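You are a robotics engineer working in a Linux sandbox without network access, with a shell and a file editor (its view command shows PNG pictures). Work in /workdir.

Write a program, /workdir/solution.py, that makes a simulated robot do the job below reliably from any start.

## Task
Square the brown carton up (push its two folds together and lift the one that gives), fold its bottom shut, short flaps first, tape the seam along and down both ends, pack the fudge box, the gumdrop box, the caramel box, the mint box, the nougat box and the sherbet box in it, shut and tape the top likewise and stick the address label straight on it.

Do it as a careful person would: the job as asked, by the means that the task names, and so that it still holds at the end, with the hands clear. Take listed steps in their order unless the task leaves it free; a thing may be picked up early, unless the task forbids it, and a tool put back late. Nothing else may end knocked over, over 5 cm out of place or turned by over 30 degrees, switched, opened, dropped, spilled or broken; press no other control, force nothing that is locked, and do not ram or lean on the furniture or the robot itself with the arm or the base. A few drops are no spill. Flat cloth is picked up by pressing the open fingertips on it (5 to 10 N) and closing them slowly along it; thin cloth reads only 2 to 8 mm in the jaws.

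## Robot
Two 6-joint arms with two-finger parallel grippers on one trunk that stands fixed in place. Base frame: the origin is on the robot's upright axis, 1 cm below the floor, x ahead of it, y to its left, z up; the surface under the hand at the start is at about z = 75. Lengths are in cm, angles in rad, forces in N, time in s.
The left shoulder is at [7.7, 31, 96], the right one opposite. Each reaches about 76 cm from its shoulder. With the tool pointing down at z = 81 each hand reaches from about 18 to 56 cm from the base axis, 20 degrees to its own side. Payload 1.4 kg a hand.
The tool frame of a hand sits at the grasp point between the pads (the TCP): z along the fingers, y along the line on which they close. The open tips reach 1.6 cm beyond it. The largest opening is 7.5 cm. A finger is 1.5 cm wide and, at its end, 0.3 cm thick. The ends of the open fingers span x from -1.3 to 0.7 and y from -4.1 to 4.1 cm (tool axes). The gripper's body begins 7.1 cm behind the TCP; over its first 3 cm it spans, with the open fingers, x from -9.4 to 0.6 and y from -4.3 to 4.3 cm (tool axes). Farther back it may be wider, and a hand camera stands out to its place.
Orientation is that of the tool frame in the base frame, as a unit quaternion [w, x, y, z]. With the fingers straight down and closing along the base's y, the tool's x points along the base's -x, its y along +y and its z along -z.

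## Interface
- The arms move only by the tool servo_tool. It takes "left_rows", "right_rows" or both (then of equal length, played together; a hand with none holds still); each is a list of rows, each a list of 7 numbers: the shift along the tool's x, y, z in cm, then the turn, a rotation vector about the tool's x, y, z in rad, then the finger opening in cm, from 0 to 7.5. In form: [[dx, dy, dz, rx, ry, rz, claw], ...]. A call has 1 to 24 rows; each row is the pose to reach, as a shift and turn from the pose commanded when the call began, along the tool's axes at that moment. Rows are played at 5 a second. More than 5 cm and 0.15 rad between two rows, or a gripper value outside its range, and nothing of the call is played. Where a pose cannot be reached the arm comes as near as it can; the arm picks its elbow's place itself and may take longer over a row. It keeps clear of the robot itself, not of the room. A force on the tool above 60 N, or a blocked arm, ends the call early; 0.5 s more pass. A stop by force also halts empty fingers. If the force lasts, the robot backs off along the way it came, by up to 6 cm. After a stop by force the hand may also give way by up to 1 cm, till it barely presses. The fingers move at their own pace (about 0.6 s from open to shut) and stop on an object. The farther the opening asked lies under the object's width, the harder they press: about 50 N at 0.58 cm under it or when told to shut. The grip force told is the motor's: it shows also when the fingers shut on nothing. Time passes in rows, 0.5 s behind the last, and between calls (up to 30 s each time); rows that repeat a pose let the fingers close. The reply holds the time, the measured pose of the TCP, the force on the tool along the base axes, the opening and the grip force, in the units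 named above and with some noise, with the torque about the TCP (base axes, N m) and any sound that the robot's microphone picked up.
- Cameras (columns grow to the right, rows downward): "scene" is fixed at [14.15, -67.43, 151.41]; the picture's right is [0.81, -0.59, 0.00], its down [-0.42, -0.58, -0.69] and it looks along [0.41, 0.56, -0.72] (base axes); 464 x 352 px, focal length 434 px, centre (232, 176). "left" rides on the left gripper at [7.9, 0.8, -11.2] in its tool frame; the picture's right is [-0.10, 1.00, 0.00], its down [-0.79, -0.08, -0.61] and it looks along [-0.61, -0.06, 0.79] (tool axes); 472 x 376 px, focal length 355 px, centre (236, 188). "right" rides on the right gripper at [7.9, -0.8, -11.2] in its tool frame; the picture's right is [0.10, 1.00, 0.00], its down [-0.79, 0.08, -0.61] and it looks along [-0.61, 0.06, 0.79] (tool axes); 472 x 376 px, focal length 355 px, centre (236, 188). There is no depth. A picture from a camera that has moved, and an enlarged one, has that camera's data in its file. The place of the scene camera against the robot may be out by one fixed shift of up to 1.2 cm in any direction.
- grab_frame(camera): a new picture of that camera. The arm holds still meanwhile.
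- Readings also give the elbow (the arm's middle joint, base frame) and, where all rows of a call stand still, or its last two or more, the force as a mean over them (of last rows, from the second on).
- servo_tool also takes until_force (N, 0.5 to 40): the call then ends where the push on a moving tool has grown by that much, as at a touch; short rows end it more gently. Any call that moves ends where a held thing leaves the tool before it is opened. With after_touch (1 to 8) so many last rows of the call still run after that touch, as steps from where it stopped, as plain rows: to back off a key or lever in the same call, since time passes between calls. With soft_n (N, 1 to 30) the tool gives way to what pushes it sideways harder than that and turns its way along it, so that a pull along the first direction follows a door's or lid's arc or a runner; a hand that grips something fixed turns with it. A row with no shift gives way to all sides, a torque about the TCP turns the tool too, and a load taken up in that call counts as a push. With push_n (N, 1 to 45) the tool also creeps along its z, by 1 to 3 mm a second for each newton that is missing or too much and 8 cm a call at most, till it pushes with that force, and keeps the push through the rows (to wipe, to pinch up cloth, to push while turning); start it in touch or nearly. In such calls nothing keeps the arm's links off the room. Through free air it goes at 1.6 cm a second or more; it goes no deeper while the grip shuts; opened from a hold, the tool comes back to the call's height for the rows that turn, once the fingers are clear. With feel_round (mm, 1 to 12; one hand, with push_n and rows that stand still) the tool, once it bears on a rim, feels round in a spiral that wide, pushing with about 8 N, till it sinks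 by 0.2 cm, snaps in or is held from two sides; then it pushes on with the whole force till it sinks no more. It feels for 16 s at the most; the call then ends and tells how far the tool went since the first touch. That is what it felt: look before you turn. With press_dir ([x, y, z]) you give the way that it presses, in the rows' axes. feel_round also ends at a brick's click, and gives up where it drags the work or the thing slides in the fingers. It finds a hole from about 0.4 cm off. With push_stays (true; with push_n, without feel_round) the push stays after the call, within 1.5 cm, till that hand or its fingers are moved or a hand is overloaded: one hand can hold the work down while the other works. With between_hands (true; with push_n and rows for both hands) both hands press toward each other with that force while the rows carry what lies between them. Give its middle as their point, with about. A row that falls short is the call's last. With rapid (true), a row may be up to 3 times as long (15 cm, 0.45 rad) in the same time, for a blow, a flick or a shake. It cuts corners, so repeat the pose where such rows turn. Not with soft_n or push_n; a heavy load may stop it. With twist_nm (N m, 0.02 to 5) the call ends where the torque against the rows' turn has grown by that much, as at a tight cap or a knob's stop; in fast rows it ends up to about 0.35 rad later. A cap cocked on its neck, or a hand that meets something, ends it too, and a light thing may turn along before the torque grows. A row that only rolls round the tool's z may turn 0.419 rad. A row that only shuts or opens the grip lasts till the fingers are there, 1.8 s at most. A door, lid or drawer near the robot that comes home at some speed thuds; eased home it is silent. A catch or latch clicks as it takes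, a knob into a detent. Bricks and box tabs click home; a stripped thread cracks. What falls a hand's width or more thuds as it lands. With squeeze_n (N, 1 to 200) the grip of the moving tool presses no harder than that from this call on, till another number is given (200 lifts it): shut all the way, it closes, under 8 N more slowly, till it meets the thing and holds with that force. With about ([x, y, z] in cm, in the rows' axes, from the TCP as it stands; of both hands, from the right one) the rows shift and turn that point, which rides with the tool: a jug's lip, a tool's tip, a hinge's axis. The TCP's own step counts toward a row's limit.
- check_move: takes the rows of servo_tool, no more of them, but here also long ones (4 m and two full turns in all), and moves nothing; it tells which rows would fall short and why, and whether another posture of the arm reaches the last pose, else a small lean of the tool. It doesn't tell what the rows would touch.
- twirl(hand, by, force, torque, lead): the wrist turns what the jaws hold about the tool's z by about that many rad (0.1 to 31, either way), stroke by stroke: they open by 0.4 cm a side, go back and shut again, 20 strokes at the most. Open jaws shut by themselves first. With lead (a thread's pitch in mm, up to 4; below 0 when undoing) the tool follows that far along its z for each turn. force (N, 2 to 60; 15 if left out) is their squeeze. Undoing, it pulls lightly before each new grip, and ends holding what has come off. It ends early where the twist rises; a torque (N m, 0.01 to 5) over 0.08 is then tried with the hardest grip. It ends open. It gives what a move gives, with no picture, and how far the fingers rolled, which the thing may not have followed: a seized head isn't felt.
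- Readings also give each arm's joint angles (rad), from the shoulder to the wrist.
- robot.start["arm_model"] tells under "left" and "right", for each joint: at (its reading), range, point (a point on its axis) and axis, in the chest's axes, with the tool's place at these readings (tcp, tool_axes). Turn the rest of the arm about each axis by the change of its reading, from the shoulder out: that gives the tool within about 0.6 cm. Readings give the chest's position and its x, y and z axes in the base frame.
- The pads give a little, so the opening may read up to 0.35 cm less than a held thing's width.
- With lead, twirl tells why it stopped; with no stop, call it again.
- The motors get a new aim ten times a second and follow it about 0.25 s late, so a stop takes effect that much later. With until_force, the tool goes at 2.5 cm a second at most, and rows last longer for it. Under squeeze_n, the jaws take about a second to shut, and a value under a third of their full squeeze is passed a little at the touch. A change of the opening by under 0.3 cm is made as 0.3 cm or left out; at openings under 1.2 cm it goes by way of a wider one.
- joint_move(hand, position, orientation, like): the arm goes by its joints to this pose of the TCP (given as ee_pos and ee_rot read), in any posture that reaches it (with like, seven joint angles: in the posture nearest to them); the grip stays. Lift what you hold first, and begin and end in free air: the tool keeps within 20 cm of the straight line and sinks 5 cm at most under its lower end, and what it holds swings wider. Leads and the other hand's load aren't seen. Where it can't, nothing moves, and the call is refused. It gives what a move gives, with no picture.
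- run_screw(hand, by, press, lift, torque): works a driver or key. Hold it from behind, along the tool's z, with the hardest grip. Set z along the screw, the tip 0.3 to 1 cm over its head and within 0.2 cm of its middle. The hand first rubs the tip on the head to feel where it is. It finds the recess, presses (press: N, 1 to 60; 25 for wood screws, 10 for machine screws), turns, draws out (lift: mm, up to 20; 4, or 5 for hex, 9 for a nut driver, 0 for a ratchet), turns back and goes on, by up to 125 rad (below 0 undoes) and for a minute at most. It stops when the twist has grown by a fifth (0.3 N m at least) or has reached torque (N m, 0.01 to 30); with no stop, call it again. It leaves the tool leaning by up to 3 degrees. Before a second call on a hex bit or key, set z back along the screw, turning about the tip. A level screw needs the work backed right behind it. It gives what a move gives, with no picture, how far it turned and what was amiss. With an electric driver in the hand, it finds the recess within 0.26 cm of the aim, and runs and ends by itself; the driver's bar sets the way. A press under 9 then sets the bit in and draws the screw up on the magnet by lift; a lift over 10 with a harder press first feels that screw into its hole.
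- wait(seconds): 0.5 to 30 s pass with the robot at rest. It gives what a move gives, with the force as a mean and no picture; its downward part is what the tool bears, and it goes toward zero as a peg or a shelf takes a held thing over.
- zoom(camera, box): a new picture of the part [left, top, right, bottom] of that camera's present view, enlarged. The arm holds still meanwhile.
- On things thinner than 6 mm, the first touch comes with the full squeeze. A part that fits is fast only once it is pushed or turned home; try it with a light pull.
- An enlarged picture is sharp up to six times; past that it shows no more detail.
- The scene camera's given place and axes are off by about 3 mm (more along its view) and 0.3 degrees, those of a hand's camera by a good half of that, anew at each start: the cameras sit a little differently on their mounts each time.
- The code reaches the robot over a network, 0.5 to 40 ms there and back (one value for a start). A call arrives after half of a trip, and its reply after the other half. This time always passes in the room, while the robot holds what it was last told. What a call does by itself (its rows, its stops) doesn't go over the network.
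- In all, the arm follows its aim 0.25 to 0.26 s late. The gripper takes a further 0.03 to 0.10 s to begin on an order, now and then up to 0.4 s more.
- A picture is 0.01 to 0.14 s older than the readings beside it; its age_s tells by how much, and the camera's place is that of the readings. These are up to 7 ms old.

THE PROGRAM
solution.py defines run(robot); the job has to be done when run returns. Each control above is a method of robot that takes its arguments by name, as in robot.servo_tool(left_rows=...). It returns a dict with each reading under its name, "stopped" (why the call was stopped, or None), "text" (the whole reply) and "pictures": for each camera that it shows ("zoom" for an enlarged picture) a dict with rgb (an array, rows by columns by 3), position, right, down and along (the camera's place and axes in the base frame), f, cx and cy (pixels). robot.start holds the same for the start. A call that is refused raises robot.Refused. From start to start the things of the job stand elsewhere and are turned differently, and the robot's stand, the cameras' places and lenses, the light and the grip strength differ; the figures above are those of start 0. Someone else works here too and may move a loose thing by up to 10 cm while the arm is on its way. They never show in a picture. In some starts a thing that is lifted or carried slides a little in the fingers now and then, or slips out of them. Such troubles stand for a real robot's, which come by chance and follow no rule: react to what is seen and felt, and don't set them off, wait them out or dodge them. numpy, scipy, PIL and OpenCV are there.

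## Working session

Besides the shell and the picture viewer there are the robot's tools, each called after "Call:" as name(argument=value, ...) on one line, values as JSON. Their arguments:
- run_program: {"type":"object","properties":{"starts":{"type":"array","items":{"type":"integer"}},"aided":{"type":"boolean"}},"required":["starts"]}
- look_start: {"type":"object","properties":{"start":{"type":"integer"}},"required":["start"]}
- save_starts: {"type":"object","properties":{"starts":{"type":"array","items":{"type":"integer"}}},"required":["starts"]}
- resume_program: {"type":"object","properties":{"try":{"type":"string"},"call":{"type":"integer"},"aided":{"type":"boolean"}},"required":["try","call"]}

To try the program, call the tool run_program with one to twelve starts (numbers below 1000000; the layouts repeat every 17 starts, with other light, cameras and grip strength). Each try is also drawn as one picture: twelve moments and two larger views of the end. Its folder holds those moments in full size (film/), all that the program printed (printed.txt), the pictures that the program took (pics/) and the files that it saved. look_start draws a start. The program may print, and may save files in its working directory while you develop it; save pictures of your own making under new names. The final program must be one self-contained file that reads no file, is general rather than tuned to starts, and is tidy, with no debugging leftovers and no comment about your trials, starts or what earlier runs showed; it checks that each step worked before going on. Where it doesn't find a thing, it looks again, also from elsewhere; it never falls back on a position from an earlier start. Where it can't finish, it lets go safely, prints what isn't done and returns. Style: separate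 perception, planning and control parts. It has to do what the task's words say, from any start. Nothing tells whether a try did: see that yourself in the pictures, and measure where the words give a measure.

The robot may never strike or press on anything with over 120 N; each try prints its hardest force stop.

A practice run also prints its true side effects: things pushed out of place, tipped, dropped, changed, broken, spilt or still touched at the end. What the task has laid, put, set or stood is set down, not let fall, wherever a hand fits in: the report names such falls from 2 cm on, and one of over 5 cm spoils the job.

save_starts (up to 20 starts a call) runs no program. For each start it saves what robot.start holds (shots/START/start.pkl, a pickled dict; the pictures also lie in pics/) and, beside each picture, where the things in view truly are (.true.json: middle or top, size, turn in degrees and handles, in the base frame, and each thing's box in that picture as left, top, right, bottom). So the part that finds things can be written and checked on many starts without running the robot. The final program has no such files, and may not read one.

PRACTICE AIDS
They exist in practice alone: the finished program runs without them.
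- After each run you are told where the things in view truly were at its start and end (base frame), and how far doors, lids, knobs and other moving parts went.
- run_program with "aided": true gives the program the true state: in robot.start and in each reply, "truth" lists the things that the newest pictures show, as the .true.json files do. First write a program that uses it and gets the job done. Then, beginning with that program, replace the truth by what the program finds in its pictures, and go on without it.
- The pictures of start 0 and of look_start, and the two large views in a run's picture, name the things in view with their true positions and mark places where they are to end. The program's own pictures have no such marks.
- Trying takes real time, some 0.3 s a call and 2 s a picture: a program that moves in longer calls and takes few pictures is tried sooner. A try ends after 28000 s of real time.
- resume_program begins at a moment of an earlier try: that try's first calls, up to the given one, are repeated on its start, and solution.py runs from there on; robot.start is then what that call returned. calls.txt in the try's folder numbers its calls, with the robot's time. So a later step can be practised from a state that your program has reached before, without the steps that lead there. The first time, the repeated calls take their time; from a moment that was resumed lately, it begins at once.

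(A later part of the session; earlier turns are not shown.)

```bash
cd /workdir && ls && wc -l src/*.py
```

```text
S.py
__pycache__
build
dev.json
dm
dry.py
dry2.py
dryr.py
dv.py
ed.py
exp
fake.py
lg
lk.py
mk
mont.py
pics
runs
shots
show
solution.py
src
start0
tmp
   163 src/a_geometry.py
   145 src/b_arm.py
   258 src/c_things.py
   234 src/d_vision.py
   100 src/d_w_calib.py
   235 src/e_find.py
   174 src/f_planning.py
   513 src/g_plans.py
   200 src/h_control.py
   246 src/i_eyes.py
   941 src/j_job.py
   166 src/z_dev.py
  3375 total
```

```bash
cd /workdir && ./show Taper
```

```text
# j_job.py
class Taper(GunHandler):
    """Runs one strip of tape up the right end, along the seam and down the left end."""
    PRESS = 12.5

    def roller(self):
        """The roller's place in the carton's frame, with heights counted from the shut flaps."""
        carton = self.place.carton
        return apply(inverse(carton.frame) @ self.hands.tool('right') @ inverse(self.grasp), Gun.ROLLER) - carton.top * UP

    def roller_aim(self, along, up, dip, push=0., press=0.):
        carton = self.place.carton
        return self.bearing_gun(pose(carton.way(*self.trim)) @ gun_on_seam(carton, along, carton.top + up, dip),
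                                carton.way(push, 0, -press))

    def roll(self, *stations):
        """Lead the roller through the stations, then learn how far it has strayed from the seam."""
        self.hands.move(right=[self.roller_aim(*station) for station in stations], step=1, turn=0.08)
        self.trim[1] -= 0.5 * np.clip(self.roller()[1], -0.6, 0.6)

    def gun_room(self, stations):
        """The room for the left hand while the gun goes through the stations."""
        carton = self.place.carton
        tools = [self.roller_aim(*station[:count]) for station in stations for count in (3, 5)]
        return replace(self.room(carton), balls=self.hands.arm['right'].swept(tools, 2.2, self.hands.load['right']))

    def tape_first_half(self):
        hands, carton, radius = self.hands, self.place.carton, Gun.ROLLER_RADIUS
        wall = carton.end + radius
        hold = plan_seam_hold(hands.arm['left'], carton, self.gun_room([(wall, radius, FIRST_DIP), (2, radius, FIRST_DIP)]))
        self.hold_down('left', hold, 16, OPEN, 7)
        self.place.carton = carton = replace(carton, N=90, F=90)
        self.roll((wall + 2, -TAB, FIRST_DIP))
        self.trim[2] = -0.7 * np.clip(self.roller()[2] + TAB, -1.5, 1.5)
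        self.roll((wall + 1, -TAB, FIRST_DIP))
        self.roll((wall, -TAB, FIRST_DIP), (wall, -TAB, FIRST_DIP, -5.5))
        self.roll((wall, 1 - TAB, FIRST_DIP, -5.5, -1), (wall, -0.5, FIRST_DIP, -5.5, -1))
        edge = self.roller()[0] - radius
        self.roll((wall, -0.5, FIRST_DIP, -2.5, -1), (wall, radius, FIRST_DIP, -2.5, -1))
        for up, push in ((0.3, -3), (0.6, -3.3), (1, -3.6), (1.6, -4)):
            if self.roller()[0] > edge + 0.1:
                self.roll((wall, radius + up, FIRST_DIP, push, -1))
        if self.roller()[0] > edge + 0.3:
            raise Trouble('the roller does not get over the edge')
        along = min(self.roller()[0], edge - 0.4)
        self.roll((along, radius, FIRST_DIP, -0.7, self.PRESS))
        for along in np.linspace(along, 2, 3)[1:]:
            self.roll((along, radius, FIRST_DIP, -1.3, self.PRESS))
        self.lift_off('left', 4)

    def tape_second_half(self):
        hands, carton, radius = self.hands, self.place.carton, Gun.ROLLER_RADIUS
        wall = carton.end + radius
        stations = [(along, radius, dip) for along, dip in np.linspace((2, FIRST_DIP), (0.6 - carton.end, LAST_DIP), 5)]
        room = self.gun_room(stations + [(-wall, -TAB, LAST_DIP)]).plus(carton.blocks())
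        hold = plan_hold(hands.arm['left'], carton.point(-8, 6.8, carton.top), room, 18, 4, least=-0.4)
        self.hold_down('left', hold, 18, 0, 4)
        for station, press in zip(stations[1:], np.linspace(self.PRESS, 9.5, 4)):
            self.roll((*station, -1, press))
        along, _, top = self.roller() - radius * UP
        self.roll((along, radius, LAST_DIP), (-wall - 0.5, radius, LAST_DIP))
        self.roll((-wall - 0.5, top - 1.7, LAST_DIP))
        self.roll((-wall, top - 1.7, LAST_DIP, 5.5, 0.5))
        self.roll((-wall, top + 1 - TAB, LAST_DIP + 1, 5.5, 1))
        self.roll((-wall, top - TAB, 55, 5.5, 0.5))
        self.roll((-wall, top - TAB, 55), (-wall - 3, top - TAB, 55))
        self.roll((-wall - 4, 7, 70))
        self.lift_off('left', 4)

    def lay_strip(self, spot, most_slide):
        hands, self.trim = self.hands, np.zeros(3)
        self.set_on_spot(spot)
        hands.travel('left', ASIDE['left'], self.room())
        with self.carrying_gun(True, self.gun_rest):
            hands.travel('right', self.roller_aim(self.place.carton.end + 6, -TAB, FIRST_DIP), self.room(), step=3)
            if self.eyes.gun_slide(self.grasp) > most_slide:
                raise Trouble('the tape gun has slid in the fingers')
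            self.tape_first_half()
            self.tape_second_half()
            hands.travel('left', ASIDE['left'], self.room())

    def tape(self):
        spot, slides = self.top_spot if self.place.carton.contents else self.spot, iter((1.1, 1.3, 2, np.inf))
        self.shape(lambda carton: min(carton.N, carton.F) > 70 and self.eyes.look_at_tape(),
                   lambda: self.lay_strip(spot, next(slides)), 4, N=14, F=14)
        self.place.carton = replace(self.place.carton, N=90, F=90)
        self.put_gun(self.gun_rest)
```

```bash
cd /workdir && ./show Worker GunHandler && ./show Gun && ./show Eyes
```

```text
# j_job.py
class Worker:
    """What all steps share: the workplace, the hands and eyes, and ways to try a thing again."""

    def __init__(self, robot):
        self.place = Workplace()
        self.hands = Hands(robot)
        self.eyes = Eyes(self.hands, self.place)
        self.spot = self.packing_spot = self.top_spot = None
        self.tried = collections.Counter()

    def room(self, *without):
        return room_of(self.place, *without)

    def room_for(self, hand, *without):
        """The room with the other arm in it, if that has to stay where it is."""
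        other = OTHER[hand]
        return replace(self.room(*without), balls=self.hands.balls(other) if self.hands.busy(other) else ())

    def give_way(self, hand, tools):
        """Take an idle hand out of the way of the other one's poses."""
        hands = self.hands
        if not hands.busy(hand) and Room(0, balls=hands.balls(hand)).apart(*hands.arm[OTHER[hand]].swept(tools)).min() < 6:
            hands.travel(hand, ASIDE[hand], self.room())

    def until(self, done, act, look=lambda: None, tries=3):
        """Act and look until the check is met; after trouble, let go and begin again from what is then seen."""
        trouble = None
        for _ in range(tries):
            if done():
                return
            try:
                act()
            except Trouble as caught:
                trouble = caught
                print(f'Trying again: {trouble}')
                self.let_go()
            look()
        if not done():
            raise trouble or Trouble('it did not work in several tries')

    def shape(self, done, act, tries=3, **spread):
        """The same for work on the carton; `spread` tells which of its measures may turn out otherwise."""
        seen = [self.place.carton]
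        self.until(lambda: done(self.place.carton), act,
                   lambda: seen.append(self.eyes.look_at_carton(or_else=seen[-1:], **spread)), tries)

    def persist(self, act):
        """The same for an action that checks itself; gives its result."""
        results = []
        self.until(lambda: results, lambda: results.append(act()))
        return results[0]

    def let_go(self, which=HANDS):
        """Stop pushing, open the fingers and draw the hands back. A hand that still carries something keeps it."""
        hands = self.hands
        for hand in which:
            if hands.load[hand] is None:
                with contextlib.suppress(Trouble):
                    hands.move(**{hand: hands.tool(hand)})
                    if hands.opening(hand) > 0.1 or hands.pinching[hand]:
                        hands.grip(**{hand: min(OPEN, hands.opening(hand) + 3)})
                    hands.draw_back(hand, 6, UP - 2 * hands.tool(hand)[:3, 2])
                hands.pinching[hand] = hands.holding_down[hand] = False

    def hold_down(self, hand, tool, force, gap, height):
        """Come down from the height, and keep pressing at this pose."""
        hands = self.hands
        hands.grip(**{hand: gap})
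        hands.travel(hand, shift(z=height) @ tool, self.room())
        hands.move(**{hand: shift(z=height - 0.5) @ tool})
        tool = pose(place_of(tool - hands.tool(hand)) * [1, 1, 0]) @ tool
        hands.holding_down[hand] = True
        hands.move(**{hand: [hands.pressing(hand, shift(z=part * height) @ tool, -share * force * UP)
                             for part, share in ((0.5, 0), (0, 0.4), (0, 1))]}, step=1)

    def lift_off(self, hand, height):
        """Stop holding something down."""
        hands, tool = self.hands, self.hands.tool(hand)
        if hands.holding_down[hand]:
            hands.move(**{hand: tool}, step=2)
            hands.draw_back(hand, height, UP - 0.4 * tool[:3, 2])
            hands.holding_down[hand] = False

    def nudge(self, hand, goal, tools):
        """Push a thing to its goal, as planned; gives that goal."""
        hands = self.hands
        hands.travel(OTHER[hand], REST[OTHER[hand]], self.room())
        hands.grip(**{hand: 0})
        hands.travel(hand, tools[0], self.room())
        hands.lower(hand, tools[1], [2.5, 0])
        hands.move(**{hand: tools[2:]}, step=0.8)
        return goal

    def survey(self):
        self.eyes.survey()
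        self.spot, self.top_spot = (plan_closing_spot(self.hands.arm, self.place, upright) for upright in (False, True))
        self.packing_spot = plan_packing_spot(self.hands.arm, self.place)

    def clear_hands(self):
        for hand in HANDS:
            self.hands.travel(hand, REST[hand], self.room())
# j_job.py
class GunHandler(Worker):
    """Takes up the tape gun and lays it down."""
    grasp = gun_home = gun_rest = None

    def bearing_gun(self, gun_pose, force=np.zeros(3)):
        """The pose to aim at so that the sagging arm has the gun here and pushes with its roller."""
        in_tool = inverse(self.grasp)
        return self.hands.arm['right'].exerting(gun_pose @ self.grasp, (Gun.WEIGHT * UP, apply(in_tool, Gun.WEIGHT_AT)),
                                                (force, apply(in_tool, Gun.ROLLER)))

    def fetch_gun(self, goal):
        """Push the gun about until it can be taken to the goal."""
        arms, place, limits = self.hands.arm, self.place, iter((-0.6, -0.6, -1, -np.inf))

        def attempt():
            place.gun = self.nudge(*plan_gun_nudge(arms, place, goal))

        self.until(lambda: rate_gun_grasps(arms['right'], self.room(place.gun), place.gun, goal)[-1].max() > next(limits),
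                   attempt, self.eyes.look_at_gun)

    def take_gun(self, hanging, goal):
        hands, place = self.hands, self.place
        hands.grip(right=OPEN)
        self.eyes.look_at_gun()
        if not hanging:
            self.fetch_gun(goal)
        elif not place.gun.is_near(goal, 3, 8):
            self.put_gun(goal)
            self.eyes.look_at_gun()
        gun = place.gun
        hands.grip(right=OPEN)
        self.grasp, pick = ((HANGING_GRASP, gun.own_frame @ HANGING_GRASP) if hanging
                            else plan_gun_grasp(hands.arm['right'], self.room(gun), gun, goal))
        hands.travel('right', shift(z=8) @ pick, self.room())
        hands.move(right=shift(z=5) @ pick)
        if not self.eyes.still_there(self.eyes.view('right'), gun, like_gun):
            raise Trouble('the tape gun has been moved')
        hands.move(right=pose(place_of(shift(z=5) @ pick - hands.tool('right'))) @ pick, step=1.5)
        hands.grip(right=0)
        if not 1.4 < hands.opening('right') < 2.8:
            raise Trouble('the tape gun is not well in the hand')
        hands.move(right=[self.bearing_gun(shift(z=up) @ pick @ inverse(self.grasp)) for up in (1, 10)], step=1)
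        hands.load['right'], self.place.gun = gun_load(self.grasp), None

    def lay_gun(self, gun):
        hands = self.hands
        hands.travel('right', self.bearing_gun(shift(z=10) @ gun.own_frame), self.room(), step=3)
        hands.move(right=[self.bearing_gun(shift(z=1) @ gun.own_frame), gun.own_frame @ self.grasp], step=1)
        hands.grip(right=6)
        hands.load['right'], self.place.gun = None, gun
        hands.move(right=shift(z=9) @ gun.own_frame @ self.grasp)

    @contextlib.contextmanager
    def carrying_gun(self, hanging, goal):
        """Take up the gun, and lay it at the goal afterwards, also after trouble."""
        hands = self.hands
        self.persist(lambda: self.take_gun(hanging, goal))
        try:
            yield
            self.lay_gun(goal)
        except Trouble:
            self.let_go(['left'])
            if hands.load['right'] is not None and hands.holds('right'):
                hands.draw_back('right', 8, UP)
                self.lay_gun(goal)
            elif not self.place.gun:
                hands.load['right'], self.place.gun = None, goal.moved_to(hands.tool('right') @ inverse(self.grasp))
                self.eyes.fallen.append(self.place.gun)
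            raise

    def put_gun(self, goal):
        """Lay the gun at the goal, unless that is where it was last laid."""
        def attempt():
            with self.carrying_gun(False, goal):
                pass

        self.until(lambda: self.place.gun is goal, attempt)

    def ready_gun(self):
        """Turn the gun aside so that it can be gripped for taping."""
        self.gun_home = self.eyes.look_at_gun()
        self.gun_rest = plan_gun_rest(self.hands.arm['right'], self.place, self.spot)
        self.put_gun(self.gun_rest)

    def return_gun(self):
        self.put_gun(self.gun_home)
# c_things.py
class Gun(Thing):
    """The tape gun on its side. Its own frame is at the handle's end, in the middle of the tape's width."""
    HALF_WIDTH = 2.9
    ROLLER, ROLLER_RADIUS = np.array([29.45, -3.3, 0]), 1.25
    ROLL = np.array([19.2, 2.5, 0])
    WEIGHT, WEIGHT_AT = 4.3, np.array([18.5, 1, 0])
    BALLS = np.array([[1, 0, 0, 1.7], [4, 0, 0, 1.7], [7, 0, 0, 1.7], [21.6, 2.5, 0, 3.4], [16.8, 2.5, 0, 3.4],
                      [19.2, 4.9, 0, 3.4], [19.2, 0, 0, 3.4], [25, -1.5, 0, 3], [28.6, -2, 0, 2.7]])

    own_frame = property(lambda self: self.frame @ shift(z=self.HALF_WIDTH))
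    footing = WEIGHT_AT, 6

    def push_spots(self):
        """On both sides of the handle, and round the roll."""
        along, side = grid([1.5, 5.5, 9.5], [90, 270])
        return np.concatenate([shift(along) @ rot_z(side) @ shift(-1.6, 0, 2),
                               pose(self.ROLL) @ rot_z(np.r_[50:100:15, 195:350:15]) @ shift(-5.9, 0, 3.5)])

    def blocks(self):
        return [Block(self.own_frame @ shift(6.2, 0, -0.7), vec(6.2, 1.1, 1.9)),
                Block(self.own_frame @ shift(19.2, 2.3), vec(5.3, 5.5, 2.9)),
                Block(self.own_frame @ shift(27.5, -1.5), vec(3.2, 3.1, 2.9))]

    def faces(self):
        """The red parts: the handle and the hub of the roll."""
        hub = self.own_frame[..., None, :, :] @ pose(self.ROLL + 2.5 * UP) @ rot_z(np.arange(0, 180, 30))
        return np.concatenate([self.blocks()[0].faces(), apply(hub, rectangle(7.4, 2))], -3)
# i_eyes.py
class Eyes:
    """Points the cameras, and enters what they find in the workplace."""

    def __init__(self, hands, place):
        self.hands, self.place = hands, place
        self.calibration = Calibration()
        self.overview = None
        self.doubted = []       # things as they were believed to lie when a picture spoke against it
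        self.fallen = []        # things as they are guessed to lie after they slipped out of a hand

    def shoot(self, camera, box=None):
        hands = self.hands
        if box is None:
            picture = hands.call('grab_frame', camera=camera)['pictures'][camera]
        else:
            picture = hands.call('zoom', camera=camera, box=[int(side) for side in box])['pictures']['zoom']
        return Shot(camera, picture, {hand: hands.joints(hand) for hand in HANDS},
                    {hand: hands.opening(hand) for hand in HANDS}, dict(hands.load))

    def view(self, camera, box=None):
        return self.calibration.view(self.shoot(camera, box))

    def close_up(self, point, size):
        """The scene camera's view of about so many cm round a point."""
        whole = self.overview
        half = whole.size / 2 * min(1., whole.focal * size / norm(point - place_of(whole.frame)) / whole.size[1])
        middle = np.clip(whole.project(point), half, whole.size - half)
        return self.view('scene', [*(middle - half), *(middle + half)])

    def tour(self, hand, targets, distances, room):
        hands, shots = self.hands, []
        room = replace(room, balls=hands.balls(OTHER[hand]))
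        for joints in spread_out([viewpoints(hand, hands.arm[hand], target, distances, room) for target in targets],
                                 hands.joints(hand)):
            with contextlib.suppress(Trouble):
                hands.travel(hand, joints, room)
                shots.append(self.shoot(hand))
        return shots

    def glance(self, hand, target, distances, unlike=(), steepness=35, side=None):
        """Views of the target from a handy posture: one, or none if there is no way.

        If it can, the camera keeps away from the views `unlike`, and on the given `side` of the target.
        """
        hands, room = self.hands, room_of(self.place)
        if hands.busy(hand) or hands.load[hand] is not None:
            return []
        arm, (middles, radii) = hands.arm[hand], hands.balls(OTHER[hand])
        room = replace(room, balls=(middles, radii - 3.5 * hands.busy(OTHER[hand])))
        joints = viewpoints(hand, arm, target, distances, room, steepness)
        if not len(joints):
            return []
        cost = norm((joints - hands.joints(hand)) * [1.5, 1, 1, 1, 1, 0.7])
        sights = unit(place_of(arm.tool(joints) @ hand_camera(hand)) - target)
        if side is not None:
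            cost += 8 * norm(sights - unit(side))
        for view in unlike:
            cost += 6 * ramp(norm(sights - unit(place_of(view.frame) - target)), 0.6, 0)
        middles, radii = arm.balls(joints, 0)
        scene_line = np.linspace(target, place_of(self.overview.frame), 20)
        cost += 3 * ramp((cdist(middles.reshape(-1, 3), scene_line).min(1).reshape(-1, len(radii)) - radii).min(1), 16, 0)
        for index in np.argsort(cost)[:3]:
            with contextlib.suppress(Trouble):
                hands.travel(hand, joints[index], room)
                hands.grip(**{hand: OPEN})
                return [self.view(hand)]
        return []

    def survey(self):
        """Calibrate the arms and cameras on the flat carton, then find everything else."""
        hands, place, calibration = self.hands, self.place, self.calibration
        for hand in HANDS:
            hands.travel(hand, REST[hand], Room(84))
        hands.grip(left=0, right=0)
        carton = self.find_carton_roughly()
        room = Room(carton.table + 7, (Block(shift(carton.x + 54, 0, 100), vec(30, 100, 60)),))
        width, height = self.overview.size
        shots = [self.shoot('scene', [left * width, top * height, (left + 0.6) * width, (top + 0.6) * height])
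                 for left, top in zip(*grid([0, 0.4], [0, 0.4]))]
        sides = []
        for hand in HANDS:
            side = SIDE[hand]
            corners = [(17, 10), (17, -10), (-17, 10), (-17, -10), (17, 10), (17, -10), (-10, 0), (10, 0), (0, 0)]
            shots += self.tour(hand, [carton.point(side * along, across, 0) for along, across in corners], (25, 45), room)
            beside = [(-7, 34), (12, 34), (20, 18)]
            sides += self.tour(hand, [carton.place + [ahead, -side * out, 0] for ahead, out in beside], (33, 48), room)
            hands.travel(hand, REST[hand], room)
        place.carton, miss = calibration.fit(shots, carton)
        if miss > 0.25:
            raise Trouble('the cameras do not agree on where the carton lies')
        hands.arm = {hand: calibration.arm(hand) for hand in HANDS}
        views = [calibration.view(shot).beside(place.carton) for shot in shots + sides]
        for ahead, out in ((0, 30), (20, 25), (-10, 40), (10, 50)):
            missing = self.find_things(views)
            for hand in {'left' if name in BOXES else 'right' for name in missing}:
                targets = [carton.place + [ahead + step, -SIDE[hand] * out, 0] for step in (-8, 8)]
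                views += [calibration.view(shot).beside(place.carton) for shot in self.tour(hand, targets, (30, 55), room)]
            if not missing:
                return self.find_furniture(views)
        raise Trouble('not found: ' + ', '.join(missing))

    def find_carton_roughly(self):
        self.overview = self.view('scene')
        carton = find_flat_carton(self.overview, 75)
        for hand, side in itertools.product(HANDS, (-10, 10, -25)):
            if not carton:
                for shot in self.tour(hand, [vec(42, side, 75)], (48, 62), Room(88)):
                    carton = find_flat_carton(self.calibration.view(shot), 75)
                self.hands.travel(hand, REST[hand], Room(88))
        if not carton:
            raise Trouble('not found: the carton')
        return carton

    def find_things(self, views):
        """Look for what is not found yet; gives the names of what is still missing."""
        place, (x, y, table) = self.place, self.place.carton.place
        place.gun = place.gun or find_gun(Gun(x - 13, y - 40, table, 0), 21, 60, views)
        place.label = place.label or find_label(Label(x + 20, y - 28, table, 0), 18, views)
        for name in sorted(set(BOXES) - set(place.boxes), key=PLAINEST_FIRST.index):
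            box = find_box(name, Box(x + 5, y + 25, table, 0), 36, views, place.things())
            if box:
                place.boxes[name] = box
        found = {'tape gun': place.gun, 'label': place.label, **dict.fromkeys(BOXES), **place.boxes}
        return [name for name, thing in found.items() if not thing]

    def find_furniture(self, views):
        place, middle = self.place, self.place.carton.place
        place.edges = [find_edge(middle + 10 * X, 90, np.arange(30, 80, 0.7), 50, views),
                       find_edge(middle + 10 * X, -90, np.arange(40, 80, 0.7), 50, views),
                       find_edge(middle, 180, np.arange(13, 30, 0.7), 90, views)]
        front = find_edge(middle + 6 * Y, 180, -np.arange(16, 45, 0.7), 40, views)
        place.board = Board(front.x, front.y, front.table, front.yaw + 180)

    def look_at_carton(self, hands=HANDS, or_else=(), **spread):
        """Fit the carton anew; `spread` tells by how much its place and angles may differ from the belief.

        If the belief does not fit, the states `or_else` are tried as well.
        """
        belief, views = self.place.carton, []
        middle = belief.faces().reshape(-1, 3).mean(0)
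        for wider in (1, 2, 4):
            for hand in hands:
                views += self.glance(hand, middle, np.add((34, 50), 2 * wider), views)
            sightings = [sight_carton(view) for view in views[-4:] + [self.close_up(middle, 44 + 6 * wider)]]
            for expected in (belief, *or_else):
                carton = fit_carton(expected, carton_spread(expected, spread, wider), sightings)
                if carton:
                    self.place.carton = carton
                    return carton
        raise Trouble('the carton is not as it should be')

    def look_for(self, thing, find, hands, height):
        """Find a thing again from two sides. If it is not where it was, search farther afield, with idle arms out of the way."""
        middle, views = thing.faces().reshape(-1, 3).mean(0), []
        for reach, distances in ((4, (18, 30)), (13, (28, 45)), (26, (38, 58)))[thing in self.fallen:]:
            for hand in HANDS:
                if reach > 10 and hand not in hands and not self.hands.busy(hand):
                    self.hands.travel(hand, REST[hand], room_of(self.place))
            for hand in hands:
                views += self.glance(hand, middle, np.add(distances, height), views, steepness=30)
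            found = find(reach, [view.beside(self.place.carton) for view in views + [self.close_up(middle, 20 + height + 2 * reach)]])
            if found:
                return found
        raise Trouble(f'the {type(thing).__name__.lower()} is not to be seen')

    def look_at_box(self, name):
        place, box = self.place, self.place.boxes[name]
        place.boxes[name] = self.look_for(box, lambda reach, views: find_box(name, box, reach, views, place.things(box)),
                                          HANDS if box.y < 5 else ('left', 'left'), 0)
        return place.boxes[name]

    def check_boxes(self):
        """Look over the boxes on the table, and find again those that do not show where they were."""
        boxes = self.place.boxes
        middle = np.mean([box.place for box in boxes.values()], 0)
        views = self.glance('left', middle, (38, 55), steepness=55) + [self.close_up(middle, 55)]
        for name, box in list(boxes.items()):
            seen = [agreement(box, Sighting(view, like_box(view, name, box.place))) for view in views]
            matches = [match for match, visible in seen if visible > 0.5]
            if box in self.fallen or max(matches, default=1) < 0.6:
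                with contextlib.suppress(Trouble):
                    self.look_at_box(name)

    def look_at_gun(self):
        gun = self.place.gun
        self.place.gun = self.look_for(gun, lambda reach, views: find_gun(gun, 1.4 * reach, 60 if reach < 10 else 180, views),
                                       ('right', 'right'), 10)
        return self.place.gun

    def gun_slide(self, grasp):
        """How far the held gun has slid toward the fingertips."""
        view = self.calibration.view(replace(self.shoot('right'), loads=dict.fromkeys(HANDS)))
        view.frame = grasp @ inverse(self.hands.tool('right')) @ view.frame
        gun, _ = search(Gun(0, 0, -Gun.HALF_WIDTH, 0), dict(x=1.2, y=0.2, table=1.2), [Sighting(view, like_gun(view))])
        return -place_of(gun.own_frame)[2]

    def look_at_label(self):
        label = self.place.label
        self.place.label = self.look_for(label, lambda reach, views: find_label(label, reach, views), ('right', 'right'), 5)
        return self.place.label

    def look_at_laid_label(self, expected):
        middle, views = place_of(expected.face), []
        for _ in range(2):
            views += self.glance('left', middle, (19, 34), views, steepness=25)
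            label = find_laid_label(expected, views + [self.close_up(middle, 26)])
            if label:
                return label
        raise Trouble('the label is not on the carton')

    def look_at_rolled_carton(self, standing):
        """Its outline is much the same on its side as bottom up, so the tape has to tell which it is."""
        carton = self.look_at_carton(or_else=[standing], x=3, y=3, yaw=6)
        top = carton.point(0, 0, standing.top)
        views = [*(view for hand in HANDS for view in self.glance(hand, top, (25, 45))), self.close_up(top, 36)]
        if carton.lying == stands_bottom_up(carton, views):
            self.place.carton = carton.rolled()
            self.look_at_carton()

    def look_at_tape(self):
        """Whether tape shows wherever the seam's line can be seen. As glare can hide it, a gap is looked at from more sides."""
        carton = self.place.carton
        views = [self.close_up(carton.point(0, 0, carton.top - 3), 36)]
        for rise in (0.7, 1.2, 0.5):
            for hand in HANDS:
                end = SIDE[hand]
                views += self.glance(hand, carton.point(8 * end, 0, carton.top), (25, 42), views[1:], 15, carton.way(end, 0, rise))
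            depths = tape_depths(carton, views)
            print('   tape', np.round(depths * 100))
            if not (depths < 0.08).any():
                return True
        return False

    def still_there(self, view, thing, likeness):
        """Whether the view, as far as it can tell, shows the thing in its place. A doubt that a search did not bear out is dropped."""
        match, visible = agreement(thing, Sighting(view, likeness(view)))
        if match > 0.6 or visible < 0.2 or any(norm(thing.place - other.place) < 1 for other in self.doubted):
            return True
        self.doubted.append(thing)
        return False
```

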